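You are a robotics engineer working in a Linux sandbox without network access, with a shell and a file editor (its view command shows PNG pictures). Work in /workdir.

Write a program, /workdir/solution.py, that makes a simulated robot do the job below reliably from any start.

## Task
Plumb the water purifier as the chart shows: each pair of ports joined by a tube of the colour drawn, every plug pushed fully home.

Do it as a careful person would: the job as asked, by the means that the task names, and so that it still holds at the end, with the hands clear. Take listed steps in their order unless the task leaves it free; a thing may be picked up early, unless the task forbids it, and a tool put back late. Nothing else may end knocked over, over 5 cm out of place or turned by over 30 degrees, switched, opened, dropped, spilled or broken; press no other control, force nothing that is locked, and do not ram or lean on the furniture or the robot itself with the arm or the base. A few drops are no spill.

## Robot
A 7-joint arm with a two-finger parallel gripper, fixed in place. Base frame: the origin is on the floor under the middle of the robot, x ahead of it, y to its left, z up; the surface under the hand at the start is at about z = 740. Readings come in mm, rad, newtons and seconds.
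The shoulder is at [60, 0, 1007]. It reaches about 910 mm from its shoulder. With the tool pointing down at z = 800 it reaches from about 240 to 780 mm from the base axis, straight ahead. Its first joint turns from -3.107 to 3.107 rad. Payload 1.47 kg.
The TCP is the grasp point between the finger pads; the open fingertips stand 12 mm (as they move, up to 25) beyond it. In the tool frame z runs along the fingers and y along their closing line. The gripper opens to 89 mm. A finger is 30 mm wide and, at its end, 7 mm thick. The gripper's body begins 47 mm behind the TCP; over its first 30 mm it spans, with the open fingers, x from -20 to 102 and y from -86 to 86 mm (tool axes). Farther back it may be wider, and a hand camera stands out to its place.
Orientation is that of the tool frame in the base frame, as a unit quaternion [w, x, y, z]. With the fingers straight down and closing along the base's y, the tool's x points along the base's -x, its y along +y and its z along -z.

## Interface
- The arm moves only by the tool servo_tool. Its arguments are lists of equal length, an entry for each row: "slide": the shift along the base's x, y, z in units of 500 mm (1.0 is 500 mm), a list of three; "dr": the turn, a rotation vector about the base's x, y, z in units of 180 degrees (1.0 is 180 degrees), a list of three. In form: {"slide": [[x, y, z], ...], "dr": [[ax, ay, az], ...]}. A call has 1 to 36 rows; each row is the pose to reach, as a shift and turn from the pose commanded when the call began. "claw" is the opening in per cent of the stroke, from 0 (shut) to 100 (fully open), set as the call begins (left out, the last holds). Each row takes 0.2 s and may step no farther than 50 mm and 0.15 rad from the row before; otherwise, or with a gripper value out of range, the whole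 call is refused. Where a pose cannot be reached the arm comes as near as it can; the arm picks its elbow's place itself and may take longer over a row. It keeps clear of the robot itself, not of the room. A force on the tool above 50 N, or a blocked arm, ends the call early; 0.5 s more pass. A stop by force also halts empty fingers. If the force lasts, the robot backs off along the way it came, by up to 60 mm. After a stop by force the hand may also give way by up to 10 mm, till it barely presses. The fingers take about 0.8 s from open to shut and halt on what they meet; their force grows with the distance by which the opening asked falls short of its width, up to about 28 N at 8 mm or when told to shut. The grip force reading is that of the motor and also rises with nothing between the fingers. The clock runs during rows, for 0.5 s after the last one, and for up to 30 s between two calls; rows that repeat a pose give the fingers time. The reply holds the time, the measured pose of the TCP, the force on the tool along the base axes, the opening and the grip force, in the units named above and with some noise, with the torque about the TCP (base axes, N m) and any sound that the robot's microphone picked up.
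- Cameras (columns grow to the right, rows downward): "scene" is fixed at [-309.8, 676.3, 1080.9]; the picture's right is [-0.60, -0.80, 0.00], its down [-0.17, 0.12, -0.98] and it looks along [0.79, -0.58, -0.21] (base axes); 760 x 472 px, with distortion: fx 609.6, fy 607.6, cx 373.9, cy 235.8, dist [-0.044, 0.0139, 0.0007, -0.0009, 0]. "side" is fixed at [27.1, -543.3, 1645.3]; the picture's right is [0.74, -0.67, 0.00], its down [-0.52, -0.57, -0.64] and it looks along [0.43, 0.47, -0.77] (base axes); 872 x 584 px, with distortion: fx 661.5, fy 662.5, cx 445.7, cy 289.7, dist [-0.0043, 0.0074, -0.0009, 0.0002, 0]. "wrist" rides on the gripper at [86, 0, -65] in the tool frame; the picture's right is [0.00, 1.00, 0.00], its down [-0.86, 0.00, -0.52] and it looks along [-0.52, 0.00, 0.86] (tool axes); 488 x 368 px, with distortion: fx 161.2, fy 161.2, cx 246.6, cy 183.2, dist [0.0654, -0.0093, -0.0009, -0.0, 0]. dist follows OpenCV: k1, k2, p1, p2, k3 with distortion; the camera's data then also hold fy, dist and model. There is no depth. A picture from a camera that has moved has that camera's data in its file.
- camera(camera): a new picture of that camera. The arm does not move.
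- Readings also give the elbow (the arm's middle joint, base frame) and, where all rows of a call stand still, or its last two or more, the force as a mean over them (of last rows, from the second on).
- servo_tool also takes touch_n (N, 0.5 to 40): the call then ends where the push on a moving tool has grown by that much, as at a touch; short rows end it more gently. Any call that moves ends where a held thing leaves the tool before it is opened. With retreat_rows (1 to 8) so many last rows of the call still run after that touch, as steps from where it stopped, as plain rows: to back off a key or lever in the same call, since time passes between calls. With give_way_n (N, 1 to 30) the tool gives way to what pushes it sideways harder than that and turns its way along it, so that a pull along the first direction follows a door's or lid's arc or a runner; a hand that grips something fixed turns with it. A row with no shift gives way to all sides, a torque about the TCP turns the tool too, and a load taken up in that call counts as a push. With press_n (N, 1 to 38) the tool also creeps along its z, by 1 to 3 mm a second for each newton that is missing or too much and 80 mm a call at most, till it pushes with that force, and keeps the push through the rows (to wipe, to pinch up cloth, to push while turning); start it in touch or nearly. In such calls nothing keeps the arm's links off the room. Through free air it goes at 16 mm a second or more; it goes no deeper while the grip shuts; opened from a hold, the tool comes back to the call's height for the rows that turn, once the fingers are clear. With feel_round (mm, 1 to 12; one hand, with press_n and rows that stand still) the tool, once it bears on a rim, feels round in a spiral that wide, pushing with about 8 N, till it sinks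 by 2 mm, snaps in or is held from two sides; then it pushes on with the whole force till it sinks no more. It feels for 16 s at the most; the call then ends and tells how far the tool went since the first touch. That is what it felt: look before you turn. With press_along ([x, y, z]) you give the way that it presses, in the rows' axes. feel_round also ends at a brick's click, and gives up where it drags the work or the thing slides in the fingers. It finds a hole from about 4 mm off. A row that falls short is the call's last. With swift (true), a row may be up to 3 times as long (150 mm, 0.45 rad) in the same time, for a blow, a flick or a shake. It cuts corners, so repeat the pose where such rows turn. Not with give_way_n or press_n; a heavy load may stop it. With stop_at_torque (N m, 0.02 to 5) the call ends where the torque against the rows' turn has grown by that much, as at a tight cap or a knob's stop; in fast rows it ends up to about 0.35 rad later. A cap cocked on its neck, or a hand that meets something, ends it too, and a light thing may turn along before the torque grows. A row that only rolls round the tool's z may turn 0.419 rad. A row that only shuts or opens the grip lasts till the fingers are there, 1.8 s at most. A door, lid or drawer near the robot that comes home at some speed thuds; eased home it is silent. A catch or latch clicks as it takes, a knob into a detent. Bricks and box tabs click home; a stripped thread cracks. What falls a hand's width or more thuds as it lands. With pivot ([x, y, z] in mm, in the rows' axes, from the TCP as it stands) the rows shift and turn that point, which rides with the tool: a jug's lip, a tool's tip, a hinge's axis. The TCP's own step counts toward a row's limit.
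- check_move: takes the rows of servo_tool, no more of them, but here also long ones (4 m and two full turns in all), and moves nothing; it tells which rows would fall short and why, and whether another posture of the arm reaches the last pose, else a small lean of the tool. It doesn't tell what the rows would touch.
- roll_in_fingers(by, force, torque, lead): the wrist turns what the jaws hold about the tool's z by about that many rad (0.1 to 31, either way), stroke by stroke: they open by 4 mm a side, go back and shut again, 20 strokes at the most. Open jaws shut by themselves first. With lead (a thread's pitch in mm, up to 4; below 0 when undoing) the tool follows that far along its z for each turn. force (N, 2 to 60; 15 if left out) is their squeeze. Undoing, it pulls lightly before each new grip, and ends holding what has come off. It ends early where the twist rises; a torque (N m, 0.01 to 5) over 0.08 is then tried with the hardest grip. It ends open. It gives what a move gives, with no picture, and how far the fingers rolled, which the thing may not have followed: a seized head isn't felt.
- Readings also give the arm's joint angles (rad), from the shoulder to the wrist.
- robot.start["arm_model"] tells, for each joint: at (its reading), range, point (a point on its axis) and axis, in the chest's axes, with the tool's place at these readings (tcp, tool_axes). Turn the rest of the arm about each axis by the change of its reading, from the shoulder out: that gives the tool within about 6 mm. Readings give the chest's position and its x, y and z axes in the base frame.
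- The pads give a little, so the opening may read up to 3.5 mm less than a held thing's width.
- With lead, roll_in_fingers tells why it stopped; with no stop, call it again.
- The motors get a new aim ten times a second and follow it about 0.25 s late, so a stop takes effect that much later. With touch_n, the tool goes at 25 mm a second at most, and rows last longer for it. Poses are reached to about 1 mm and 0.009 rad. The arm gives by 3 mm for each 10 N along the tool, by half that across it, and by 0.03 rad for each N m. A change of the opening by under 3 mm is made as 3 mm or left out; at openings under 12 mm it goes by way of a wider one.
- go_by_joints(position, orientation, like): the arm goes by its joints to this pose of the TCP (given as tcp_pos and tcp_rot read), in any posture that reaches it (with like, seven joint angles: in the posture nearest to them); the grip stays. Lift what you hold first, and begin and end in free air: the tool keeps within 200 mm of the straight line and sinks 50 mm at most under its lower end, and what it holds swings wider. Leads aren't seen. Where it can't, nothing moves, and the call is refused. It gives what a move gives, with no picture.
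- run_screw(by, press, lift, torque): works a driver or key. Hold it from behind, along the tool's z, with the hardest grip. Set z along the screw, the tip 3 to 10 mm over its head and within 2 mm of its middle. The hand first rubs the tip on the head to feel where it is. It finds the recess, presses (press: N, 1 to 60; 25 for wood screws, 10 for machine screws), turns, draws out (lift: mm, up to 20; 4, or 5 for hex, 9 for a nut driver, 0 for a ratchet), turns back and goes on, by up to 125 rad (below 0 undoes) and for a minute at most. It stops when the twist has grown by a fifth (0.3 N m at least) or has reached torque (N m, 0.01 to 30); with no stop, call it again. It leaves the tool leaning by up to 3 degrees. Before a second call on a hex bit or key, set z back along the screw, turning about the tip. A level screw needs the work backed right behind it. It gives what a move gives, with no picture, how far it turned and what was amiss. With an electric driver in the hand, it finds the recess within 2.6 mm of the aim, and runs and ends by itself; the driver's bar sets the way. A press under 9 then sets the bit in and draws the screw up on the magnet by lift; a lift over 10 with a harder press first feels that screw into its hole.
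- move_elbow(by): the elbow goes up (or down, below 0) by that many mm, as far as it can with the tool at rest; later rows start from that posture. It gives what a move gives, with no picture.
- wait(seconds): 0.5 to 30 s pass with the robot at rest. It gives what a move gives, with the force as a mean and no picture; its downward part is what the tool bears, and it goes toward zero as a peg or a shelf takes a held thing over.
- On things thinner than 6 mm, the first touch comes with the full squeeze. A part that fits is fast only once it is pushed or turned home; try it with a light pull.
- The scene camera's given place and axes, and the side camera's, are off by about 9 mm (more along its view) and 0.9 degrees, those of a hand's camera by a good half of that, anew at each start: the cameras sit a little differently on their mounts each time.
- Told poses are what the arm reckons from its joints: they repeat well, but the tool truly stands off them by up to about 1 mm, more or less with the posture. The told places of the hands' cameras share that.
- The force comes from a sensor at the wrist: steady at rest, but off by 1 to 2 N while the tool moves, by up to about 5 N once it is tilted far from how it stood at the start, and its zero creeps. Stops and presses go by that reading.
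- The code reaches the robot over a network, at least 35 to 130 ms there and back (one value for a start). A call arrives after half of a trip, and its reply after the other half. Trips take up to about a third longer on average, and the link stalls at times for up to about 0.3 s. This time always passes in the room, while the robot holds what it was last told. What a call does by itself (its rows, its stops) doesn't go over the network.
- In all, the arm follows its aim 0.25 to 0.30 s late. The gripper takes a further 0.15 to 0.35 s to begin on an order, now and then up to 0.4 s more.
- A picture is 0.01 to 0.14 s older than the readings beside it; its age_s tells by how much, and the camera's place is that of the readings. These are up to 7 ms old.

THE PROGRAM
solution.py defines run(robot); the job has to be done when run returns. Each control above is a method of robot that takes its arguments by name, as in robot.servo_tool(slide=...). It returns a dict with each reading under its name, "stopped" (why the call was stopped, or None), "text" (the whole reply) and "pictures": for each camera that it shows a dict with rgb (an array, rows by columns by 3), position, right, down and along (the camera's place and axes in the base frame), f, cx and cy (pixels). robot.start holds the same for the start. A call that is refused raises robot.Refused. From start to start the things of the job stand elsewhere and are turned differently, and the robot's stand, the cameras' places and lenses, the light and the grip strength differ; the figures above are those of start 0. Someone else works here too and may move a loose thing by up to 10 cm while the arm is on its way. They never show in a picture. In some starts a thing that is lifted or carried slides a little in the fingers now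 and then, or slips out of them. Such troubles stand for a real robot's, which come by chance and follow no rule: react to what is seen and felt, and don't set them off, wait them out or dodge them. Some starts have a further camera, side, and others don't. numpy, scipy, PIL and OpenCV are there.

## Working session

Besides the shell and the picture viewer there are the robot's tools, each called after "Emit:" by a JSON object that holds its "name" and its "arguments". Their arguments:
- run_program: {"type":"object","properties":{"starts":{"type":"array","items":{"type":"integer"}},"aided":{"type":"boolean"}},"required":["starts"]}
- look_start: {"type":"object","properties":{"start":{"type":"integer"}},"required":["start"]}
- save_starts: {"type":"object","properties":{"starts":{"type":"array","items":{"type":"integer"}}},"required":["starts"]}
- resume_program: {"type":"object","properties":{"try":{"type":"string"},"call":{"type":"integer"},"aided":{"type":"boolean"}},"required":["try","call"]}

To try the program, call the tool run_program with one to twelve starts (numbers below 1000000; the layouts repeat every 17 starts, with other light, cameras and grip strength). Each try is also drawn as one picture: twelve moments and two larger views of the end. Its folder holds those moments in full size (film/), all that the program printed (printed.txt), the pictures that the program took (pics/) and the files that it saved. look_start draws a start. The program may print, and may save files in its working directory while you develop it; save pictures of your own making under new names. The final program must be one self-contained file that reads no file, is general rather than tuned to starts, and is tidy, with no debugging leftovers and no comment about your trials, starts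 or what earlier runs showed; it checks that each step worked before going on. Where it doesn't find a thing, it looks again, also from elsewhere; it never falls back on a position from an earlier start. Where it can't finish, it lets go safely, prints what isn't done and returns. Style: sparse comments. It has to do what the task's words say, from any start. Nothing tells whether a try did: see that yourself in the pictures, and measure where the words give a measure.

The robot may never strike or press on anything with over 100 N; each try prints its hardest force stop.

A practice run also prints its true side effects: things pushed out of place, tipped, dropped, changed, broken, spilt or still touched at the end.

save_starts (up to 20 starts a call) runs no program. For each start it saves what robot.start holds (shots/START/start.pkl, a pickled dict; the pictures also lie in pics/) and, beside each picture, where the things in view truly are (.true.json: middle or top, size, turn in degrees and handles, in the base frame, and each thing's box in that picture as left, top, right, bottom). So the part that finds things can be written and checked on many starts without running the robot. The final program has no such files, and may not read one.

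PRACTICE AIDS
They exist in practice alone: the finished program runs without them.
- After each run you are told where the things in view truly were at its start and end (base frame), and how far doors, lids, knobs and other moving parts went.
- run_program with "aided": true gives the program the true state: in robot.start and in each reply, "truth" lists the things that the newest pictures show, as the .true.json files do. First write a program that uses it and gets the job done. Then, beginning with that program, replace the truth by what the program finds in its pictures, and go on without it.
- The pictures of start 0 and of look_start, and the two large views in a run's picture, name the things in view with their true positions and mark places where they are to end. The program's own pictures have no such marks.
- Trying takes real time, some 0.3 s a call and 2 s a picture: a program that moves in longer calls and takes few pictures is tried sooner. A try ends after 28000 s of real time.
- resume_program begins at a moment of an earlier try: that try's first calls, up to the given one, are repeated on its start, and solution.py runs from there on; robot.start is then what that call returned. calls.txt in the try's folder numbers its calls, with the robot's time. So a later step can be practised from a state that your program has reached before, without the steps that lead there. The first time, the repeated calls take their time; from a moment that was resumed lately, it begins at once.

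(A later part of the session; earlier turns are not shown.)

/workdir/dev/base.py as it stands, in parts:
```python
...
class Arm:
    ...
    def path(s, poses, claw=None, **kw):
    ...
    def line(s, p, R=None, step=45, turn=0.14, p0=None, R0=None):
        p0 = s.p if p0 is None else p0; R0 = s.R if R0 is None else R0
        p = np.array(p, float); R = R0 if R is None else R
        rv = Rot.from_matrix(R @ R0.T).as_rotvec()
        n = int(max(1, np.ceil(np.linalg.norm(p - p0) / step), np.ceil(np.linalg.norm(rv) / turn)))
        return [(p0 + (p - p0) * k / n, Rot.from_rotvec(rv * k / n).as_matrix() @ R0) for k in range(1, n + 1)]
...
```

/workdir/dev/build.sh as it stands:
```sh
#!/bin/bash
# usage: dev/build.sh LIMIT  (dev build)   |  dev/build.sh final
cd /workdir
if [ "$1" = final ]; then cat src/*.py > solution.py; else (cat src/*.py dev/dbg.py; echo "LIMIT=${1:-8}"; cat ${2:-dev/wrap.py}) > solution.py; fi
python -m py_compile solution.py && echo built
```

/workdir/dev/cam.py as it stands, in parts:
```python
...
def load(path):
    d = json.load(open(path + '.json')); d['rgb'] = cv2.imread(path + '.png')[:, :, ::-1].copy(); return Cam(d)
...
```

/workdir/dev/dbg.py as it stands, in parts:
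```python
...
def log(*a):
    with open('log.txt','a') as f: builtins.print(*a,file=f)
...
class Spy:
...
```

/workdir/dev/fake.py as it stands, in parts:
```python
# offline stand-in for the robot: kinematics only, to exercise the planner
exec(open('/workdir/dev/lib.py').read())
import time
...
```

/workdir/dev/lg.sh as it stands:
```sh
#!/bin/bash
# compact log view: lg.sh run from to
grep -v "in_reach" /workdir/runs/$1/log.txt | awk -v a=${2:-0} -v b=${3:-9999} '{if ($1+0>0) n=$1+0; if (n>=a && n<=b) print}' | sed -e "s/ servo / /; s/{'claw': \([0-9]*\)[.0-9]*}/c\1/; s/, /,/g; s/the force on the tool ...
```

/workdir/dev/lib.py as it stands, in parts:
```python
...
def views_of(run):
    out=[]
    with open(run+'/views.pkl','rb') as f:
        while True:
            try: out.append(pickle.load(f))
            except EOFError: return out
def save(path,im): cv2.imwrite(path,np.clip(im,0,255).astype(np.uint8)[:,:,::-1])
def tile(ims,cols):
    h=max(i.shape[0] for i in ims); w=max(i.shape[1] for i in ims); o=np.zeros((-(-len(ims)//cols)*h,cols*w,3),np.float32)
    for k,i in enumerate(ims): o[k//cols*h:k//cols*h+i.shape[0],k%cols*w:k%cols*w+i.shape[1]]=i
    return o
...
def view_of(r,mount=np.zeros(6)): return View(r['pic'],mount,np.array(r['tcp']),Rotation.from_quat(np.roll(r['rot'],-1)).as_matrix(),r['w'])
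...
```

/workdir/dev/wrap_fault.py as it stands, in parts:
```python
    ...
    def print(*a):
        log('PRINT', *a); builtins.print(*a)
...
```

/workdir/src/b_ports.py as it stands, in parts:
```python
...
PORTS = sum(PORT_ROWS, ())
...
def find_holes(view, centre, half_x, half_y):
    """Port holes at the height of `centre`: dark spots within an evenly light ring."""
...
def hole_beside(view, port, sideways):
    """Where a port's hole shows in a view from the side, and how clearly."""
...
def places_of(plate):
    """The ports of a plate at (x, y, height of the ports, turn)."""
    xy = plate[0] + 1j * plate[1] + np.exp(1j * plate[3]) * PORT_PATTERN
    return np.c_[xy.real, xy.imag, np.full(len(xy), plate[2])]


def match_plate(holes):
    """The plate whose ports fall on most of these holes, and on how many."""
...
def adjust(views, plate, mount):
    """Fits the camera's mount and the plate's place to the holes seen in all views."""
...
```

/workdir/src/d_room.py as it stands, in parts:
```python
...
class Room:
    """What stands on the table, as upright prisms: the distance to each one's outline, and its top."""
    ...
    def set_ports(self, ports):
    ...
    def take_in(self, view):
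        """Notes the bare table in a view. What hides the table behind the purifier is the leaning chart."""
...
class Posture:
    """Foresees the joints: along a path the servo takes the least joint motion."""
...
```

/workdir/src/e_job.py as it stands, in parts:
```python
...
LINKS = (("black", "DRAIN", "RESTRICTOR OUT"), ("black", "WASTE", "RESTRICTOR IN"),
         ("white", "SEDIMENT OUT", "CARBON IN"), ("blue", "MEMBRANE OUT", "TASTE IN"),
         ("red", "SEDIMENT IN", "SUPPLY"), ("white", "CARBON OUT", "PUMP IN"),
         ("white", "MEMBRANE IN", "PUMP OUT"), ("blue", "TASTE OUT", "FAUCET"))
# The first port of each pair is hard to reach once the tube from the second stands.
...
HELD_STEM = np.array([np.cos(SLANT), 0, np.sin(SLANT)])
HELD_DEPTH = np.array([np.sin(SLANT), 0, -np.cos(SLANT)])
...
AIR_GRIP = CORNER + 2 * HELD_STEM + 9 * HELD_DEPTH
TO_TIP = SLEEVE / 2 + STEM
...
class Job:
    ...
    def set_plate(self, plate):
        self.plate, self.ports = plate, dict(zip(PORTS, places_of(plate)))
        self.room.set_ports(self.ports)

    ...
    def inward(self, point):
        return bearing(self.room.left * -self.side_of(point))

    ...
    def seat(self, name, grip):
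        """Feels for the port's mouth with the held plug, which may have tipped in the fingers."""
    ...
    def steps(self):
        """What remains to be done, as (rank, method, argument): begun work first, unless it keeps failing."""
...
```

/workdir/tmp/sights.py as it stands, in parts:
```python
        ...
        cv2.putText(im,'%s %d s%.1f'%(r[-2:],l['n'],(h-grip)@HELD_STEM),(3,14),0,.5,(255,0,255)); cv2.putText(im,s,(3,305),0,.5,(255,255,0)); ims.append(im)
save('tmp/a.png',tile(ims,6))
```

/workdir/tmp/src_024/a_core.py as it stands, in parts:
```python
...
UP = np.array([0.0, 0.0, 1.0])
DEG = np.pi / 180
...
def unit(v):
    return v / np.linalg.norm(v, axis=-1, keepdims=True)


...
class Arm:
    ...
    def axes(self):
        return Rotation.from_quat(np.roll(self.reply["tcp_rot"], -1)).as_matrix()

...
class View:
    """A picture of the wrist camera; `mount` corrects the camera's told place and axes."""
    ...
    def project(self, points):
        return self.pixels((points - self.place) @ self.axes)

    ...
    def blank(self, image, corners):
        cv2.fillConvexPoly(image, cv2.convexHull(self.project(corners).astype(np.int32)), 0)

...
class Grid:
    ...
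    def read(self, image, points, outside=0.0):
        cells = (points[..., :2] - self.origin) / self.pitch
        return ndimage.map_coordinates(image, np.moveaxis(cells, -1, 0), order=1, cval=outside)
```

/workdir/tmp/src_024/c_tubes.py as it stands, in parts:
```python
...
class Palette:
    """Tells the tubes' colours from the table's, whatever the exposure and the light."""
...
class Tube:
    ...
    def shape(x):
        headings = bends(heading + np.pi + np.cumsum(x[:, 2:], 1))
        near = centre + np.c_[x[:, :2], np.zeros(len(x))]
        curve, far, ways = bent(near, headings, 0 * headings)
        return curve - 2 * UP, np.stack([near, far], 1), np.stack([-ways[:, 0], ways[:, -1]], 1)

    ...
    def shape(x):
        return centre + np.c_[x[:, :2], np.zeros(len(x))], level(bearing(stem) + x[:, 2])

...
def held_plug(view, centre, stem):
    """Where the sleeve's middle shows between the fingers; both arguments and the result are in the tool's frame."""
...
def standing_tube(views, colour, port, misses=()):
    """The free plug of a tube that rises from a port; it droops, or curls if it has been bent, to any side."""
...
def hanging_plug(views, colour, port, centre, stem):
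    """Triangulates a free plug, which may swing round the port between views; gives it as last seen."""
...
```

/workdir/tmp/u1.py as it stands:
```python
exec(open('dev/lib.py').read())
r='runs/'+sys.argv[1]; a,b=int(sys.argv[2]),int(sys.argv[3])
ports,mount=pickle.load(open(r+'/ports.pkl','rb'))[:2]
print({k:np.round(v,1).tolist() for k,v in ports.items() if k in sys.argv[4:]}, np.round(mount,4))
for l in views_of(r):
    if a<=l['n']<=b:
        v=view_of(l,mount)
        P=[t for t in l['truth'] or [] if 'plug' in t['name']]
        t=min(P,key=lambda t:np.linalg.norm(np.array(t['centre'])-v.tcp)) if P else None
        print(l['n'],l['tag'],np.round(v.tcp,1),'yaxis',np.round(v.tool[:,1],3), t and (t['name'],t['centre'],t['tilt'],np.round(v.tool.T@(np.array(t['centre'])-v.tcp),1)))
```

```bash
cd /workdir; ls runs/025_start115 runs/025_start115/pics | head -20; ls runs/025_start115/pics | wc -l; sed -n 1,12p runs/025_start115/calls.txt | cut -c1-260; cat runs/025_start115/pics/$(ls runs/025_start115/pics | grep json | tail -1)
```

```text
runs/025_start115:
calls.txt
film
film.png
pics
printed.txt
solution.py

runs/025_start115/pics:
000_scene.json
000_scene.png
000_side.json
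000_side.png
000_wrist.json
000_wrist.png
003_wrist.json
003_wrist.png
006_wrist.json
006_wrist.png
008_wrist.json
298
1 3.0 s servo_tool
2 4.5 s servo_tool
3 4.7 s camera
4 7.6 s servo_tool
5 7.7 s camera
6 10.0 s servo_tool
7 10.1 s camera
8 12.4 s servo_tool
9 12.6 s camera
10 14.6 s servo_tool
11 14.8 s camera
12 17.1 s servo_tool
{"position": [423.5, -163.6, 1083.4], "right": [-0.9996, -0.0276, -0.0002], "down": [-0.0264, 0.9545, 0.2972], "along": [-0.0079, 0.2971, -0.9548], "f": 161.2, "cx": 246.6, "cy": 183.2, "fy": 161.2, "dist": [0.0654, -0.0093, -0.0009, -0.0, 0], "model": "radial", "age_s": 0.032}
```

```bash
cd /workdir && cat > tmp/pl.py <<'E'
import json,glob,sys,numpy as np
r=sys.argv[1]; a,b=int(sys.argv[2]),int(sys.argv[3]); o=[]
for f in sorted(glob.glob(f'runs/{r}/pics/*_wrist.json')):
    n=int(f.split('/')[-1][:3]) if f.split('/')[-1][3]=='_' else int(f.split('/')[-1][:4])
    if a<=n<=b: d=json.load(open(f)); o.append('%d:%d,%d,%d'%(n,*d['position']))
print(' '.join(o))
E
python tmp/pl.py 025_start115 330 800; echo; python tmp/pl.py 025_start105 240 730
```

```text
342:232,197,1114 345:232,199,1072 347:197,298,1042 352:235,296,855 367:378,332,1058 369:418,315,925 376:338,-22,854 392:328,205,1113 396:317,213,1067 398:302,315,1048 403:314,300,854 425:377,331,1058 427:545,389,926 433:408,-18,855 452:397,209,1113 455:382,316,1029 457:393,384,966 463:461,296,855 472:457,296,855 484:459,298,854 494:456,289,854 503:460,300,854 510:366,145,1083 513:380,-172,1082 517:397,209,1113 519:389,367,1033 522:406,11,1114 524:530,114,1072 532:368,146,1083 535:382,-171,1084 539:400,210,1113 541:393,368,1035 544:410,12,1114 546:533,116,1074 554:370,146,1084 557:382,-170,1085 562:405,211,1113 564:398,369,1034 568:415,12,1113 570:539,119,1073 573:296,150,1063 577:376,148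,1083 580:384,-169,1083 583:406,211,1113 585:399,369,1034 589:415,13,1112 591:538,118,1073 594:407,377,951 596:454,385,888 601:472,298,854 610:470,300,856 626:467,291,856 631:471,297,856 642:471,298,856 651:469,300,856 660:470,303,855 670:469,297,855 677:374,149,1082 680:385,-169,1082 683:405,212,1113 685:398,369,1034 688:415,12,1113 690:540,119,1073 692:417,322,1016 696:376,149,1083 699:385,-168,1082 703:390,335,1058 705:577,413,925 711:484,-14,855 728:479,214,1113 730:478,220,1067 732:475,323,1038 738:544,297,854 755:405,212,1113 757:398,369,1035 760:415,13,1113 762:539,119,1074 771:376,149,1083 774:384,-169,1083 777:422,215,1113 779:414,373,1033 782:431,16,1113 784:555,121,1073 788:248,147,1041 792:392,152,1082 795:400,-165,1083 798:422,215,1112 800:413,373,1033

243:565,-34,854 261:573,-262,1113 265:570,-260,1071 267:568,-372,1044 273:636,-35,854 292:540,301,1058 294:635,239,925 300:493,-51,854 318:487,177,1113 322:477,187,1071 324:471,267,1054 329:405,251,854 338:399,252,856 348:403,245,853 357:397,253,854 367:403,247,854 376:399,251,852 383:526,116,1083 387:537,-203,1083 390:487,177,1113 392:481,335,1034 395:494,-22,1112 397:620,82,1073 406:526,117,1082 409:537,-201,1082 412:488,177,1113 414:482,335,1033 417:494,-22,1113 420:620,82,1072 423:441,254,1056 427:526,115,1084 430:536,-201,1084 433:486,176,1114 435:481,334,1034 438:494,-22,1114 440:620,81,1074 449:526,116,1083 452:537,-201,1083 455:487,176,1113 457:482,335,1033 460:494,-21,1114 462:620,81,1074 465:443,331,974 471:525,115,1083 474:538,-202,1082 477:487,175,1113 479:481,334,1034 482:495,-23,1112 484:619,83,1074 493:526,116,1083 496:537,-201,1083 499:539,301,1058 501:427,326,926 509:565,-48,856 525:557,178,1113 528:542,179,1076 530:514,288,1054 535:639,257,854 552:538,302,1059 554:662,393,925 560:634,-46,856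 577:627,181,1113 579:615,189,1067 581:601,291,1035 586:645,276,855 602:539,302,1058 604:415,235,925 614:525,115,1083 617:537,-202,1083 620:538,300,1058 622:551,239,926 629:424,-54,855 652:416,174,1113 654:415,175,1070 656:410,280,1038 661:363,261,854 679:488,176,1113 681:481,334,1033 684:494,-22,1113 686:620,81,1073 695:524,116,1083 698:537,-201,1084 701:467,179,1113 703:462,337,1034 706:476,-19,1113 708:600,86,1073 716:506,119,1083 719:518,-199,1082 723:439,181,1112 725:433,338,1033 728:447,-17,1113 730:572,86,1073
```

```bash
cd /workdir && cat > tmp/pv.py <<'E'
exec(open('dev/lib.py').read())
# pv.py cols crop RUN:n,n   (crop: s = sight zoom, f = full)
ims=[]
for spec in sys.argv[3:]:
    r,ns=spec.split(':')
    for n in ns.split(','):
        im=cv2.imread(f'runs/{r}/pics/{int(n):03d}_wrist.png')[:,:,::-1]
        im=cv2.resize(im[110:300,177:317],None,fx=2,fy=2,interpolation=cv2.INTER_CUBIC) if sys.argv[2]=='s' else im[:300].copy()
        cv2.putText(im,'%s %s'%(r[-3:],n),(3,14),0,.5,(255,0,255)); ims.append(im)
save('tmp/a.png',tile(ims,int(sys.argv[1])))
E
python tmp/pv.py 6 s 025_start115:463,472,484,494,503,601 025_start105:329,338,348,357,367,376; cp tmp/a.png tmp/b.png;  python tmp/pv.py 3 f 025_start115:452,455,457 025_start105:318,322,324
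```

```text
(no output)
```

View /workdir/tmp/b.png

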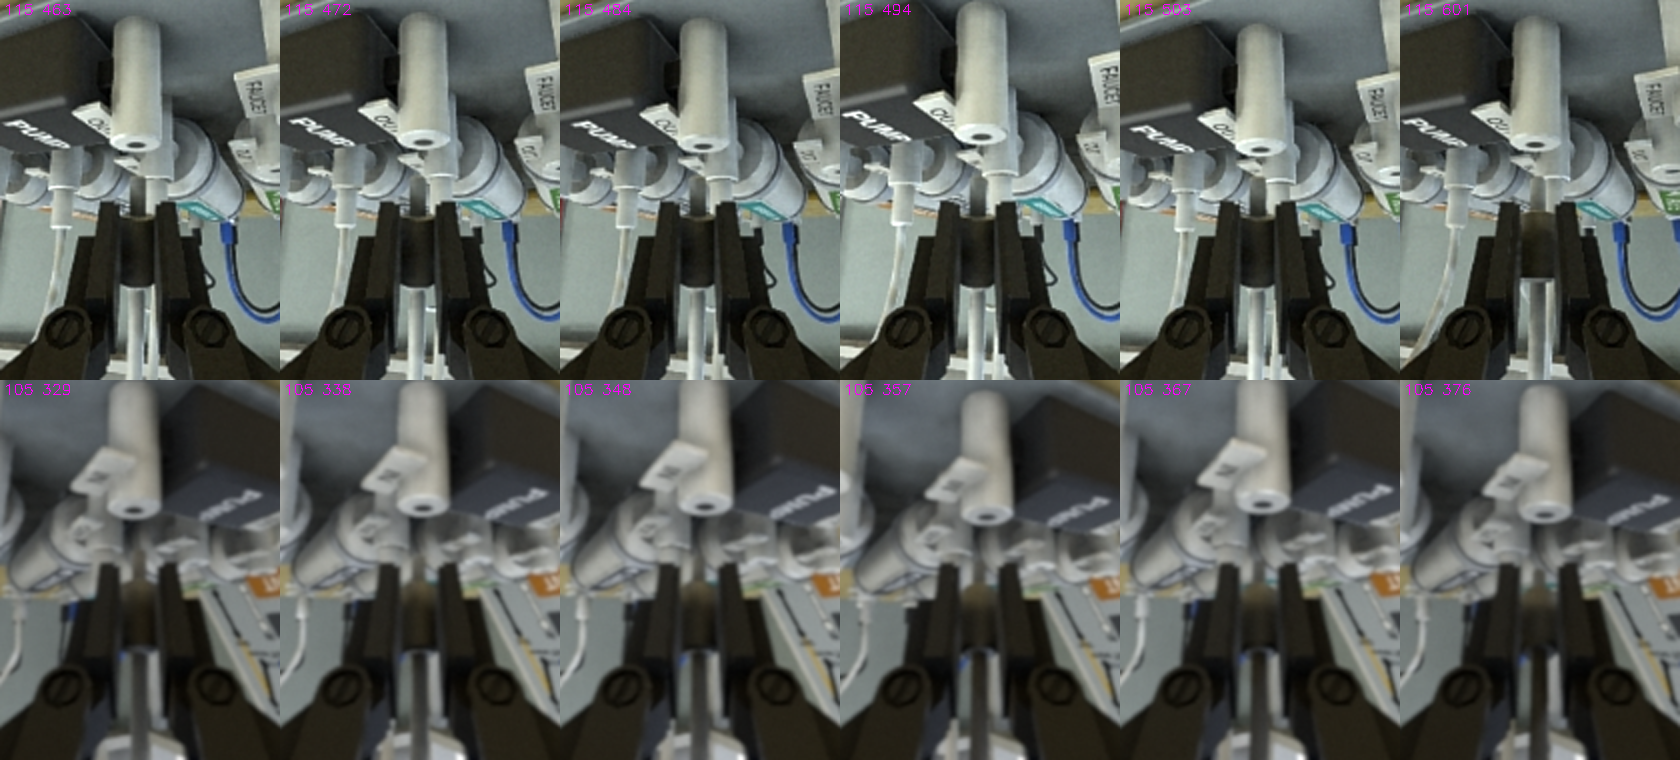

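View /workdir/tmp/a.png

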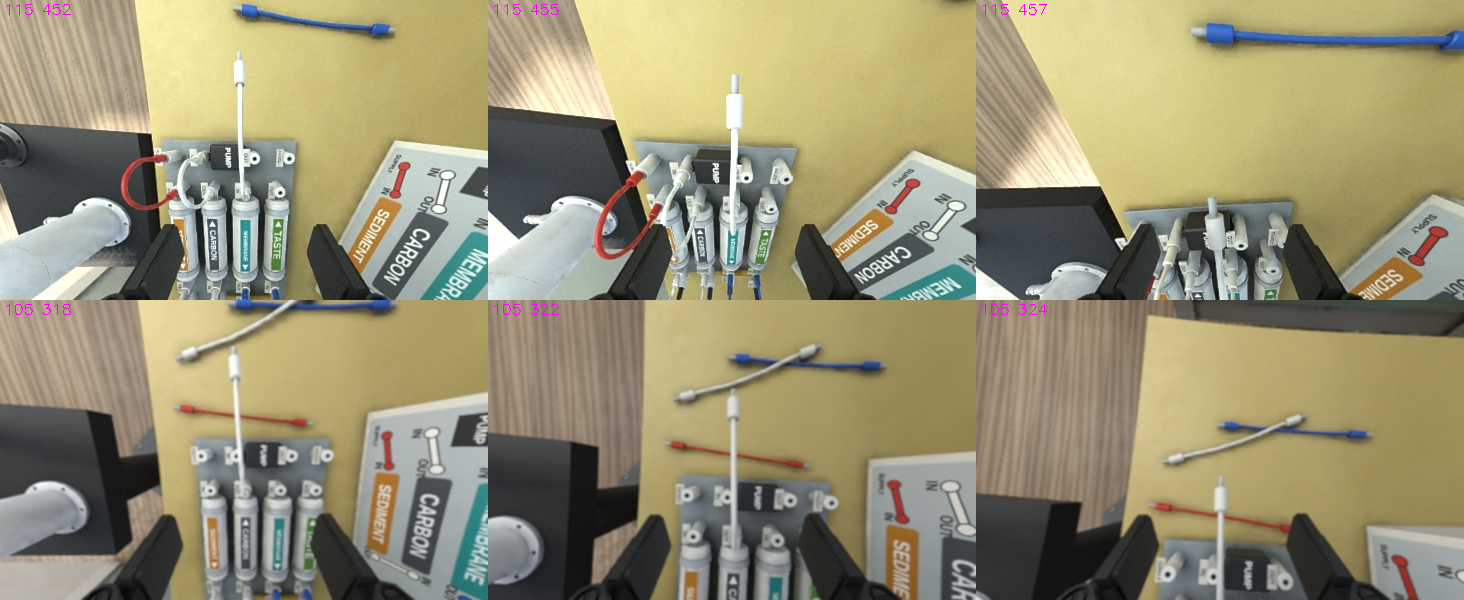

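```bash
cd /workdir && cat > dev/plain.py <<'E'
# views of a run of the clean build, rebuilt from its saved pictures
exec(open('/workdir/dev/lib.py').read())
import json
_C=np.array([[0,1,0],[-.857,0,-.515],[-.515,0,.857]]).T
def plain_view(r,n,mount=np.zeros(6),w=0):
    d=json.load(open(f'/workdir/runs/{r}/pics/{n:03d}_wrist.json')); d['rgb']=cv2.imread(f'/workdir/runs/{r}/pics/{n:03d}_wrist.png')[:,:,::-1]
    s=pickle.load(open('/workdir/shots/0/start.pkl','rb')); p=s['pictures']['wrist']; R0=Rotation.from_quat(np.roll(s['tcp_rot'],-1)).as_matrix()
    C=R0.T@np.column_stack([p['right'],p['down'],p['along']]); c=R0.T@(np.array(p['position'])-s['tcp_pos'])
    R=np.column_stack([d['right'],d['down'],d['along']])@np.linalg.inv(C)
    return View(d,mount,np.array(d['position'])-R@c,R,w)
def numbers(r): return sorted(int(os.path.basename(f).split('_')[0]) for f in glob.glob(f'/workdir/runs/{r}/pics/*_wrist.json'))
def plain_survey(r):
    V=[plain_view(r,n) for n in numbers(r)[1:10]]
    holes=find_holes(V[0],np.array([490,30,807.]),330,480); count,plate=match_plate(holes)
    plate,mount=adjust(V,plate,np.zeros(6)); return plate,mount,V
E
cat > tmp/u6.py <<'E'
exec(open('dev/plain.py').read())
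ims=[]
for r,name,ns in (('025_start115','PUMP OUT',(463,472,484,494,503,601)),('025_start105','PUMP IN',(329,338,348,357,367,376))):
    plate,mount,_=plain_survey(r); port=places_of(plate)[PORTS.index(name)]; print(r,repr(np.round(plate,4).tolist()),np.round(mount,4).tolist(),port)
    for n in ns:
        v=plain_view(r,n,mount,14); h=held_plug(v,AIR_GRIP,HELD_STEM); hole,c=hole_beside(v,port,v.tool[:,1])
        print(n,np.round(v.tcp,1),'shift',round((h-AIR_GRIP)@HELD_STEM,1),'y',round(h[1],1),hole-port,round(c,2),'tip',v.tcp+v.tool@(h+TO_TIP*HELD_STEM)-port)
        k=3; im=cv2.resize(np.clip(255*(v.rgb[160:280,207:287]/255)**.6,0,255),None,fx=k,fy=k,interpolation=cv2.INTER_CUBIC)
        for u in (-13,13,28):
            p=(v.project(v.tcp+v.tool@(h+u*HELD_STEM+5*np.cross([0,1,0],HELD_STEM)*(u<20)))-[207,160]+.5)*k; cv2.line(im,(int(p[0])+32,int(p[1])),(int(p[0])+48,int(p[1])),(0,255,0),1); cv2.circle(im,(int(p[0]),int(p[1])),1,(255,0,0))
        ims.append(im)
save('tmp/a.png',tile(ims,6))
E
python tmp/u6.py
```

```text
025_start115 [372.9994, -11.764, 806.7755, 0.0478] [0.1784, -3.9029, -4.2821, 0.0024, 0.0054, -0.0019] [415.86 180.5  806.78]
463 [421.3 195.6 861.6] shift 1.5 y 0.8 [-0.23  0.09 -0.1 ] 0.56 tip [-0.55 -2.45 13.75]
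472 [417.6 195.3 862. ] shift 1.5 y 1.0 [-0.2   0.08 -0.31] 0.54 tip [-3.81 -2.99 14.18]
484 [419.1 197.5 861.3] shift 1.5 y 0.8 [-0.23  0.09 -0.12] 0.54 tip [-2.93 -0.57 13.5 ]
494 [416.3 189.1 861.9] shift 1.5 y 0.8 [-0.33  0.13 -0.23] 0.57 tip [-5.63 -9.21 14.22]
503 [420.5 199.7 860.5] shift 1.5 y 0.8 [-0.23  0.09 -0.36] 0.55 tip [-0.99  1.7  12.64]
601 [431.9 198.  861.8] shift 4.5 y 0.8 [-0.06  0.02  1.75] 0.32 tip [ 9.9  -0.13 11.07]
025_start105 [529.4179, -44.4818, 806.7105, 0.0362] [0.0592, 3.9202, 0.5149, 0.0055, 0.005, 0.0067] [470.57 143.51 806.71]
329 [461.6 159.4 861. ] shift 2.5 y 1.0 [ 0.13  0.08 -0.05] 0.41 tip [ 1.73  0.85 12.25]
338 [456.7 159.8 863. ] shift 0.5 y 0.8 [ 0.    0.   -0.25] 0.41 tip [-3.36  1.04 16.29]
348 [460.3 153.3 860.7] shift 0.0 y 1.0 [0.08 0.05 0.05] 0.42 tip [ 0.35 -5.57 14.48]
357 [454.2 160.9 860.2] shift 1.5 y 1.0 [ 0.19  0.12 -0.01] 0.35 tip [-5.75  2.5  12.32]
367 [460.5 154.9 861.7] shift 0.5 y 1.0 [-0.   -0.   -0.44] 0.41 tip [ 0.5  -3.92 15.04]
376 [456.7 159.  859.5] shift -1.0 y 1.0 [ 0.15  0.09 -0.22] 0.35 tip [-3.14  0.21 14.27]
```

View /workdir/tmp/a.png

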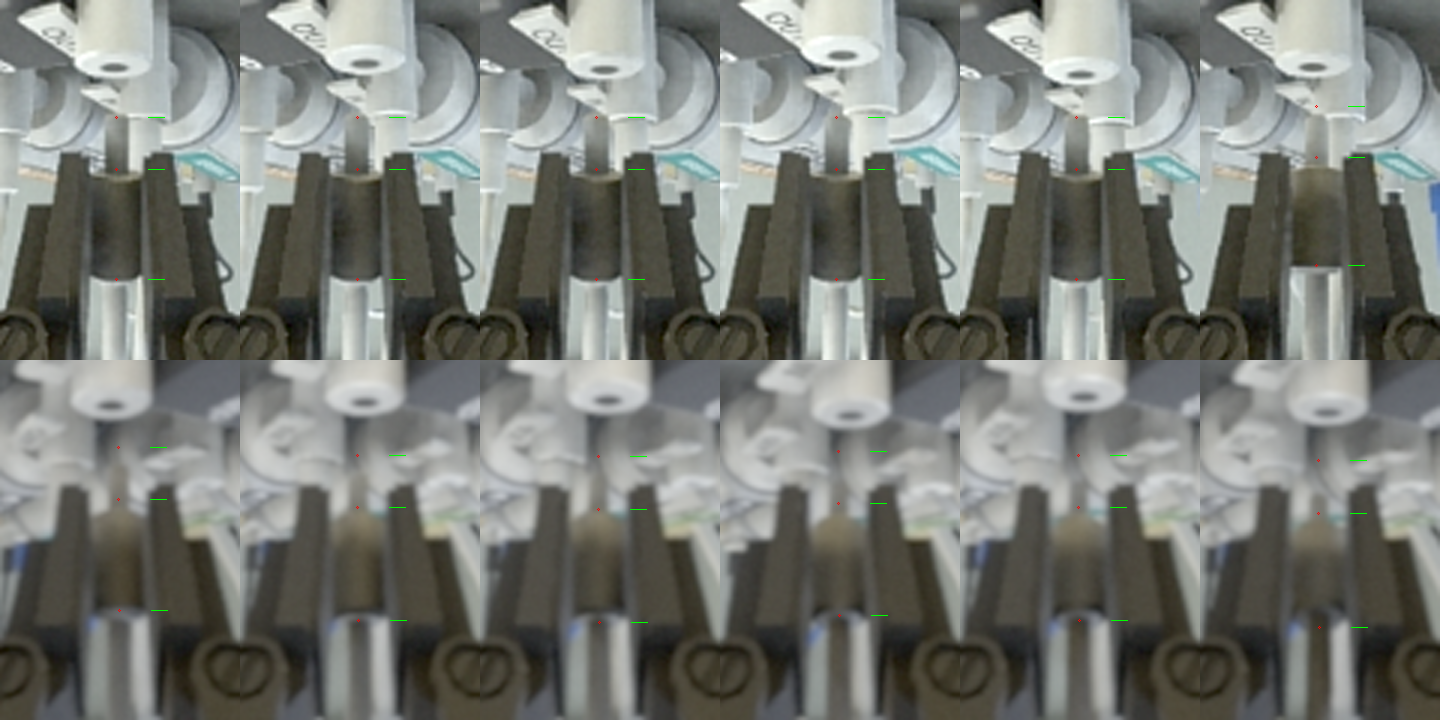

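```bash
cd /workdir && cat > dev/mkresume.py <<'E'
# usage: mkresume.py RUN body.py -> tmp/wrap_resume.py
exec(open('/workdir/dev/plain.py').read())
import zlib,base64
r=sys.argv[1]; cache=f'tmp/state_{r}.pkl'
if not os.path.exists(cache):
    plate,mount,V=plain_survey(r); ports=dict(zip(PORTS,places_of(plate))); pal=Palette(V,ports); room=Room(plate); room.set_ports(ports)
    for n in numbers(r)[10:]:
        v=plain_view(r,n,mount,89)
        if abs(v.place[2]-1058)<4 and v.axes[2,2]<-.9: V.append(v)
    for v in V: v.maps=pal.maps(v,.3); room.take_in(v)
    s=pickle.load(open('shots/0/start.pkl','rb'))
    pickle.dump(dict(plate=plate.tolist(),mount=mount.tolist(),white=pal.white.tolist(),table=pal.table.tolist(),model=s['arm_model'],bare=base64.b64encode(zlib.compress(np.packbits(room.bare).tobytes())).decode()),open(cache,'wb'))
S=pickle.load(open(cache,'rb'))
open('tmp/wrap_resume.py','w').write('S=%r\n'%S+open('dev/resume_head.py').read()+open(sys.argv[2]).read())
E
cat > dev/resume_head.py <<'E'
def resumed(robot):
    import zlib, base64
    j = Job.__new__(Job); j.robot, j.arm = robot, Arm(robot); j.posture = Posture(dict(robot.start, arm_model=S['model']))
    j.arm.mount = np.array(S['mount']); j.room = Room(np.array(S['plate'])); j.set_plate(np.array(S['plate']))
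    j.palette = Palette.__new__(Palette); j.palette.white, j.palette.table = np.array(S['white']), np.array(S['table'])
    b = np.unpackbits(np.frombuffer(zlib.decompress(base64.b64decode(S['bare'])), np.uint8))
    j.room.bare = b[:j.room.bare.size].reshape(j.room.bare.shape) > 0
    class V:
        maps = [0] * 6
        def sample(s, m, p): return np.zeros(p.shape[:2])
    j.room.take_in(V()); j.height = j.room.centre[2] + 165
    j.todo, j.begun, j.plugged, j.home, j.misses, j.bad_headings, j.tries, j.inspected = list(LINKS), [], {}, set(), [], [], collections.Counter(), False
    pickle.dump((j.ports, j.arm.mount), open('ports.pkl', 'wb'))
    def logged(name, tell):
        f = getattr(j, name)
        def g(*a):
            log(tell(*a)); return f(*a)
        setattr(j, name, g)
    logged('first_plug', lambda p: f'PLUMB {p.link} cost {p.cost:.0f} at {np.round(p.centre)} grip {p.grip[3]/DEG:.0f} heading {p.heading/DEG:.0f}')
    logged('second_plug', lambda l: f'SECOND {l}')
    logged('steer', lambda n, b: f'STEER {n} {b/DEG:.0f}')
    return j

def mark(j, done, begun=()):
    for k in list(done) + list(begun):
        l = LINKS[k]; j.begun.append(l)
        for n in l[1:3 if k in done else 2]: j.plugged[n] = j.inward(j.ports[n]); j.home.add(n)
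    j.steps()

def run(robot):
    import traceback
    global print
    robot = Spy(robot)
    def print(*a):
        log('PRINT', *a); builtins.print(*a)
    try: body(resumed(robot))
    except Exception: print(traceback.format_exc())

E
cat > tmp/body1.py <<'E'
def body(j):
    log("SECOND ('white','x','%s')" % NAME)
    try: j.seat(NAME, AIR_GRIP); print('seated')
    except Setback as e: print(e)
NAME='PUMP OUT'
E
python dev/mkresume.py 025_start115 tmp/body1.py && dev/build.sh 8 tmp/wrap_resume.py; sed -n 456,464p runs/025_start115/calls.txt
```

```text
built
456 733.4 s servo_tool
457 734.8 s servo_tool
458 735.7 s servo_tool
459 736.8 s servo_tool
460 738.7 s servo_tool
461 738.8 s camera
462 742.5 s servo_tool
463 744.0 s servo_tool
464 744.1 s camera
```

Emit:
{"name": "resume_program", "arguments": {"try": "025_start115", "call": 462, "aided": true}}

```text
start 115: the program ran to its end; ended at 743 s after 0 calls; force stops 1, the hardest at 50 N; side effects: none; picture: runs/026_start115/film.png
truly, at the start (base frame, mm): red tube middle [459.0, 279.0, 745.0]; red tube plug middle [334.0, 281.0, 747.0], turned -91.0 degrees; red tube plug middle [583.0, 277.0, 747.0], turned -91.0 degrees; white tube middle [437.0, -279.0, 745.0]; white tube plug middle [313.0, -287.0, 747.0], turned -87.0 degrees; white tube plug middle [561.0, -272.0, 747.0], turned -87.0 degrees; white tube middle [351.0, 301.0, 745.0]; white tube plug middle [231.0, 271.0, 747.0], turned -76.0 degrees; white tube plug middle [472.0, 332.0, 747.0], turned -76.0 degrees; white tube middle [475.0, 389.0, 745.0]; white tube plug middle [351.0, 390.0, 747.0], turned -91.0 degrees; white tube plug middle [600.0, 393.0, 747.0], turned -87.0 degrees; blue tube middle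 [480.0, -335.0, 745.0]; blue tube plug middle [356.0, -350.0, 747.0], turned -81.0 degrees; blue tube plug middle [604.0, -330.0, 747.0], turned -90.0 degrees; blue tube middle [508.0, 422.0, 745.0]
truly, at the end (base frame, mm): red tube middle [252.0, 141.0, 880.0]; red tube plug middle [245.0, 175.0, 813.0], turned -175.0 degrees; red tube plug middle [261.0, 107.0, 812.0], turned -159.0 degrees; white tube middle [307.0, -144.0, 877.0]; white tube plug middle [343.0, -133.0, 812.0], turned -168.0 degrees; white tube plug middle [273.0, -137.0, 812.0], turned -27.0 degrees; white tube middle [320.0, 145.0, 879.0]; white tube plug middle [311.0, 178.0, 812.0], turned -175.0 degrees; white tube plug middle [331.0, 110.0, 812.0], turned -173.0 degrees; white tube middle [406.0, 167.0, 879.0]; white tube plug middle [415.0, 233.0, 820.0], turned 139.0 degrees; white tube plug middle [401.0, 114.0, 812.0], turned -151.0 degrees; blue tube middle [447.0, -137.0, 878.0]; blue tube plug middle [483.0, -127.0, 812.0], turned 178.0 degrees; blue tube plug middle [412.0, -130.0, 812.0], turned 3.0 degrees; blue tube middle [508.0, 422.0, 745.0]
the plug left the fingers
```

```bash
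cd /workdir && python - <<'E'
exec(open('dev/plain.py').read())
for r in ('025_start115','025_start105'):
    C=[l.split() for l in open(f'runs/{r}/calls.txt')]; cams=[(int(c[0]),c[1]) for c in C if c[-1]=='camera']; N=numbers(r)[1:]
    print(r,len(C),len(cams),len(N),set(c[-1] for c in C))
    print([(n,*c) for n,c in zip(N,cams) if (450<n<515 if r.endswith('115') else 315<n<395)])
E
cat runs/026_start115/log.txt | cut -c1-200; head -c 300 solution.py | head -3; tail -8 solution.py
```

```text
025_start115 799 146 146 {'go_by_joints', 'camera', 'servo_tool', 'check_move'}
[(452, 405, '667.1'), (455, 408, '670.4'), (457, 410, '672.0'), (463, 415, '679.3'), (472, 424, '690.9'), (484, 436, '705.7'), (494, 445, '717.2'), (503, 454, '728.6'), (510, 461, '738.8'), (513, 464, '744.1')]
025_start105 729 143 143 {'go_by_joints', 'camera', 'servo_tool', 'check_move'}
[(318, 278, '476.3'), (322, 281, '479.1'), (324, 283, '481.4'), (329, 288, '489.6'), (338, 297, '500.9'), (348, 306, '512.3'), (357, 315, '523.7'), (367, 324, '535.0'), (376, 333, '546.6'), (383, 340, '557.2'), (387, 343, '562.4'), (390, 346, '567.7'), (392, 348, '569.8')]
SECOND ('white','x','PUMP OUT')
PRINT the plug left the fingers
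"""Plumbs the water purifier: eight tubes, each plug seated in its port and pushed home.

A pose is [x, y, z, heading, tilt]: the hand's camera lies toward `heading`, and the fingers
    try: body(resumed(robot))
    except Exception: print(traceback.format_exc())

def body(j):
    log("SECOND ('white','x','%s')" % NAME)
    try: j.seat(NAME, AIR_GRIP); print('seated')
    except Setback as e: print(e)
NAME='PUMP OUT'
```

Emit:
{"name": "resume_program", "arguments": {"try": "025_start115", "call": 414, "aided": true}}

```text
start 115: the program ran to its end; ended at 738 s after 47 calls; force stops 1, the hardest at 50 N; side effects: purifier plug pump out is still touched; picture: runs/027_start115/film.png
truly, at the start (base frame, mm): red tube middle [459.0, 279.0, 745.0]; red tube plug middle [334.0, 281.0, 747.0], turned -91.0 degrees; red tube plug middle [583.0, 277.0, 747.0], turned -91.0 degrees; white tube middle [437.0, -279.0, 745.0]; white tube plug middle [313.0, -287.0, 747.0], turned -87.0 degrees; white tube plug middle [561.0, -272.0, 747.0], turned -87.0 degrees; white tube middle [351.0, 301.0, 745.0]; white tube plug middle [231.0, 271.0, 747.0], turned -76.0 degrees; white tube plug middle [472.0, 332.0, 747.0], turned -76.0 degrees; white tube middle [475.0, 389.0, 745.0]; white tube plug middle [351.0, 390.0, 747.0], turned -91.0 degrees; white tube plug middle [600.0, 393.0, 747.0], turned -87.0 degrees; blue tube middle [480.0, -335.0, 745.0]; blue tube plug middle [356.0, -350.0, 747.0], turned -81.0 degrees; blue tube plug middle [604.0, -330.0, 747.0], turned -90.0 degrees; blue tube middle [508.0, 422.0, 745.0]
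truly, at the end (base frame, mm): red tube middle [252.0, 141.0, 880.0]; red tube plug middle [245.0, 175.0, 813.0], turned -175.0 degrees; red tube plug middle [261.0, 107.0, 812.0], turned -159.0 degrees; white tube middle [307.0, -144.0, 877.0]; white tube plug middle [343.0, -133.0, 812.0], turned -168.0 degrees; white tube plug middle [273.0, -137.0, 812.0], turned -27.0 degrees; white tube middle [320.0, 145.0, 879.0]; white tube plug middle [311.0, 178.0, 812.0], turned -175.0 degrees; white tube plug middle [331.0, 110.0, 812.0], turned -173.0 degrees; white tube middle [402.0, 135.0, 892.0]; white tube plug middle [415.0, 184.0, 842.0], turned 137.0 degrees; white tube plug middle [401.0, 113.0, 812.0], turned -151.0 degrees; blue tube middle [447.0, -137.0, 878.0]; blue tube plug middle [483.0, -127.0, 812.0], turned 178.0 degrees; blue tube plug middle [412.0, -130.0, 812.0], turned 3.0 degrees; blue tube middle [508.0, 422.0, 745.0]
the plug did not go in
```

```bash
cd /workdir; W=135 dev/lg.sh 027_start115 | sed 's/ q \[.*\]//' | grep -v "hole_bes\|held_plug"; python tmp/u1.py 027_start115 0 100 "PUMP OUT" | cut -c1-170
```

```text
SECOND (white,x,PUMP OUT)
1 sight pic
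2 go 1  t 680.5 [421.4,197.9,852.2] F [-1.2,0.8,-0.2] w 13.5
3 seat 6 {touch_n: 4} t 682.4 [421.0,198.4,844.3] F [-1.3,0.6,0.2] w 13.5 stopped in row 6: to
4 press_in 8 {press_n: 20,give_way_n: 2} t 684.7 [421.9,199.0,844.1] F [-1.9,-0.2,20.0] w 13.5
5 press_in 4 {press_n: 1.5,give_way_n: 2} t 686.1 [419.4,198.0,844.2] F [-0.7,1.0,2.9] w 13.5
6 press_in 3  t 687.4 [419.4,197.5,846.9] F [-1.3,0.6,-0.1] w 13.5
7 press_in 3  t 688.7 [419.3,197.5,848.3] F [-1.3,0.8,-0.3] w 13.5
8 press_in 3  t 690.0 [419.2,197.7,850.3] F [-1.4,0.6,-0.6] w 13.5
9 go 1  t 690.9 [418.5,196.9,859.6] F [-1.3,0.8,-0.4] w 13.5
10 sight pic
11 go 1  t 691.9 [420.0,194.6,851.3] F [-1.3,0.7,-0.1] w 13.5
12 seat 6 {touch_n: 4} t 693.7 [420.5,194.9,844.3] F [-1.3,0.4,0.2] w 13.5 stopped in row 6: t
13 press_in 8 {press_n: 20,give_way_n: 2} t 696.0 [420.6,195.9,844.2] F [-1.8,-0.1,20.2] w 13.5
14 press_in 4 {press_n: 1.5,give_way_n: 2} t 697.5 [418.1,194.2,843.7] F [-2.1,-0.4,3.0] w 13.5 q [0.65,0.45,0.04,1.85,-0.34,1.49,-0.36
15 press_in 3  t 698.8 [418.2,194.4,845.5] F [-1.2,0.3,-0.4] w 13.5
16 press_in 3  t 700.0 [417.9,194.3,847.9] F [-1.1,0.7,-0.5] w 13.5
17 press_in 3  t 701.3 [417.9,194.5,849.1] F [-1.3,0.6,-0.5] w 13.5
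18 go 1  t 702.2 [417.3,193.8,859.3] F [-1.2,0.4,-0.6] w 13.5
19 sight pic
20 go 1  t 703.4 [421.9,199.8,850.6] F [-1.5,0.4,-0.3] w 13.5
21 seat 6 {touch_n: 4} t 705.2 [422.1,200.3,844.4] F [-1.0,0.4,0.4] w 13.5 stopped in row 6: to
22 press_in 8 {press_n: 20,give_way_n: 2} t 707.4 [422.2,201.3,844.0] F [-1.5,0.3,19.5] w 13.5
23 press_in 4 {press_n: 1.5,give_way_n: 2} t 708.9 [420.3,199.8,844.0] F [0.2,1.6,2.4] w 13.5
24 press_in 3  t 710.2 [420.1,199.7,846.1] F [-1.4,0.6,-0.2] w 13.5
25 press_in 3  t 711.5 [420.2,199.8,847.4] F [-1.3,0.8,-0.4] w 13.5
26 press_in 3  t 712.7 [420.0,199.6,849.8] F [-1.9,0.7,-0.5] w 13.5
27 go 1  t 713.6 [420.2,198.9,859.3] F [-1.3,0.2,-0.2] w 13.5
28 sight pic
29 go 1  t 714.7 [419.0,193.2,850.8] F [-0.9,0.8,-0.2] w 13.5
30 seat 6 {touch_n: 4} t 716.6 [419.4,192.7,842.9] F [-1.3,0.5,0.1] w 13.5 stopped in row 6: t
31 press_in 8 {press_n: 20,give_way_n: 2} t 718.8 [419.1,191.9,840.3] F [-3.1,-1.6,20.0] w 13.5
32 press_in 4 {press_n: 1.5,give_way_n: 2} t 720.3 [418.4,191.1,841.2] F [0.3,-0.1,4.0] w 13.5
33 press_in 3  t 721.6 [416.9,191.1,843.3] F [-0.8,1.0,-0.2] w 13.5
34 press_in 3  t 722.8 [417.0,191.0,844.4] F [-1.1,0.6,-0.4] w 13.5
35 press_in 3  t 724.1 [416.9,191.4,846.9] F [-1.1,0.7,-0.3] w 13.5
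36 go 1  t 725.0 [417.1,191.5,860.0] F [-1.7,0.6,-0.5] w 13.5
37 sight pic
38 go 1  t 726.1 [422.9,202.2,851.6] F [-1.2,0.7,-0.4] w 13.5
39 seat 6 {touch_n: 4} t 728.1 [424.1,203.0,842.7] F [-1.2,1.2,0.2] w 13.5 stopped in row 6: t
40 press_in 8 {press_n: 20,give_way_n: 2} t 730.4 [425.5,207.7,831.5] F [-1.8,2.1,16.4] w 13.5
41 press_in 4 {press_n: 1.5,give_way_n: 2} t 731.9 [425.0,207.2,831.8] F [-1.6,2.6,3.5] w 13.5
42 press_in 3  t 733.2 [424.6,206.8,834.1] F [-1.2,2.8,0.0] w 13.5
43 press_in 3  t 734.5 [425.4,206.1,835.2] F [-0.9,1.4,-0.3] w 13.5
44 press_in 3  t 735.8 [424.4,205.9,836.6] F [-1.3,0.9,-0.2] w 13.5
45 go 1  t 736.7 [423.7,205.4,859.8] F [-1.5,0.6,-1.0] w 13.5
46 sight pic
47 go 1  t 737.8 [420.6,198.4,860.3] F [-1.5,0.9,-0.4] w 13.5
PRINT the plug did not go in
{'PUMP OUT': [415.9, 180.5, 806.8]} [ 0.18 -3.9  -4.28  0.    0.01 -0.  ]
1 sight [421.7 197.5 860.1] yaxis [ 0.93 -0.37  0.  ] ('white tube plug', [416.0, 183.0, 841.0], 18, array([ 0.3,  0. , 24.6]))
10 sight [418.5 196.9 859.6] yaxis [ 0.93 -0.36 -0.01] ('white tube plug', [413.0, 183.0, 841.0], 18, array([ 0.4,  0. , 23.9]))
19 sight [417.3 193.8 859.3] yaxis [ 0.93 -0.37 -0.01] ('white tube plug', [412.0, 180.0, 841.0], 18, array([ 0.5,  0.2, 23.5]))
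28 sight [420.2 198.9 859.3] yaxis [ 0.93 -0.36 -0.01] ('white tube plug', [415.0, 185.0, 841.0], 18, array([ 0.3,  0.3, 23.6]))
37 sight [417.1 191.5 860. ] yaxis [ 0.93 -0.37  0.01] ('white tube plug', [411.0, 177.0, 842.0], 19, array([-0.5, -0.4, 23.9]))
46 sight [423.7 205.4 859.8] yaxis [ 0.93 -0.36 -0.  ] ('white tube plug', [418.0, 192.0, 842.0], 19, array([ 0.2, -0.4, 23. ]))
```

```bash
cd /workdir; cat > tmp/u7.py <<'E'
exec(open('dev/lib.py').read())
import re
rows=[]
for r in sorted(sum([glob.glob('runs/'+g) for g in sys.argv[1:]],[])):
    if not os.path.exists(r+'/views.pkl'): continue
    ports,mount=pickle.load(open(r+'/ports.pkl','rb'))[:2]; L=views_of(r); lines=open(r+'/log.txt').read().split('\n')
    for i,l in enumerate(L):
        if l['tag']=='sight' and L[i-1]['tag']=='second_plug' and l['truth']:
            v=view_of(l,mount); P=[t for t in l['truth'] if 'plug' in t['name']]
            if not P: continue
            t=min(P,key=lambda t:np.linalg.norm(np.array(t['centre'])-v.tcp)); q=v.tool.T@(np.array(t['centre'])-v.tcp)-AIR_GRIP-7.5*HELD_STEM
            if np.linalg.norm(q)>20: continue
            k=[j for j,x in enumerate(lines) if x.startswith('%d second_plug pic'%L[i-1]['n'])][0]
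            c,s,cl=[eval(x) for x in re.match(r'\s+hanging_plug (\[.*?\]) (\[.*?\]) (.*)',lines[k+1]).groups()]; c,s=np.array(c),np.array(s)
            t0=min([t for t in L[i-1]['truth'] if 'plug' in t['name']],key=lambda t:np.linalg.norm(np.array(t['centre'])-c))
            e=np.array(t0['centre'])-c-7.5*s; pitch=np.degrees(np.arccos(-s[2]))
            up=unit(UP-s*s[2]); h=held_plug(v,AIR_GRIP,HELD_STEM)
            rows.append((r[5:8]+r[-2:],l['n'],t['name'][:3],q@HELD_STEM,q@HELD_DEPTH,t['tilt'],t0['tilt']-pitch,e@s,e@up,cl,(h-AIR_GRIP)@HELD_STEM))
A=np.array([x[3:] for x in rows]); print(len(A),'a d tilt | pitcherr ea eup clarity shift'); print(np.percentile(A,[2,10,50,90,98],axis=0))
print(np.corrcoef(A.T)[2])
for x in rows:
    if x[5]>=7 or abs(x[4])>3.5: print(*x[:3],np.array(x[3:]))
E
python tmp/u7.py '019_*' '02[1234]_*'
cat > tmp/u8.py <<'E'
exec(open('dev/plain.py').read())
for r,name,ns in (('025_start115','MEMBRANE IN',(452,455,457)),('025_start105','CARBON OUT',(318,322,324))):
    plate,mount,V=plain_survey(r); ports=dict(zip(PORTS,places_of(plate))); pal=Palette(V,ports); port=ports[name]; room=Room(plate); room.set_ports(ports)
    v=plain_view(r,ns[0],mount,89); v.maps=pal.maps(v,.3); v.blank(v.maps[1],room.cartridges); c,s,x=standing_tube([v],1,port); print(r,port,c,s,x); W=[]
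    for n in ns[1:]:
        v=plain_view(r,n,mount,89); v.maps=pal.maps(v,.8); W.append(v); c,s,x=hanging_plug(W,1,port,c,s); print(n,v.place,c,s,x)
E
python tmp/u8.py
```

```text
99 a d tilt | pitcherr ea eup clarity shift
[[-3.59 -2.24  0.   -8.86 -3.11 -1.89  1.36 -4.  ]
 [-2.21 -1.47  1.   -1.94 -2.58 -1.24  1.62 -2.5 ]
 [-0.48  0.01  3.    2.1  -0.56  0.09  1.73 -0.5 ]
 [ 1.56  1.77  6.    4.38  0.78  1.58  1.8   1.6 ]
 [ 2.44  2.63 10.76  6.8   1.39  2.24  1.81  2.52]]
[-0.21  0.32  1.    0.07 -0.24  0.31 -0.4   0.01]
01937 254 whi [ 0.67  2.17  9.   -8.79  0.61  1.05  1.71  0.5 ]
02163 89 whi [ 0.59 -1.22  8.    6.74 -0.27 -1.09  1.69 -0.5 ]
02363 88 whi [ 1.62 -0.45  8.    8.03  0.25 -1.49  1.7   2.  ]
02366 190 blu [-0.14 -0.4   7.    1.95 -0.41 -0.62  1.76 -0.5 ]
02476 805 red [ -2.02   1.72  10.   -10.49  -2.21   1.49   1.62  -1.5 ]
02476 973 red [ -2.4    0.63  29.   -28.79  -2.79  -0.41   1.49  -1.5 ]
02476 1312 red [-3.88  5.39 44.   23.52 -4.04  6.21  1.35 -1.5 ]
025_start115 [402.13 111.77 806.78] [385.49 291.52 880.55] [-0.07  0.93 -0.35] 2.7798638192508784
455 [ 382.39  322.14 1030.89] [385.82 291.79 871.98] [-0.08  0.95 -0.32] 1.878707212103614
457 [394.26 390.16 967.91] [385.42 292.52 879.54] [-0.07  0.97 -0.23] 1.6891080021444007
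025_start105 [490.02  76.17 806.71] [470.86 257.51 877.31] [-0.09  0.92 -0.39] 2.6700396783460736
322 [ 477.83  183.38 1071.24] [470.84 255.16 885.92] [-0.1   0.96 -0.28] 1.6448845193117232
324 [ 471.86  263.45 1053.85] [470.82 256.94 880.48] [-0.1   0.98 -0.17] 1.7434436092392915
```

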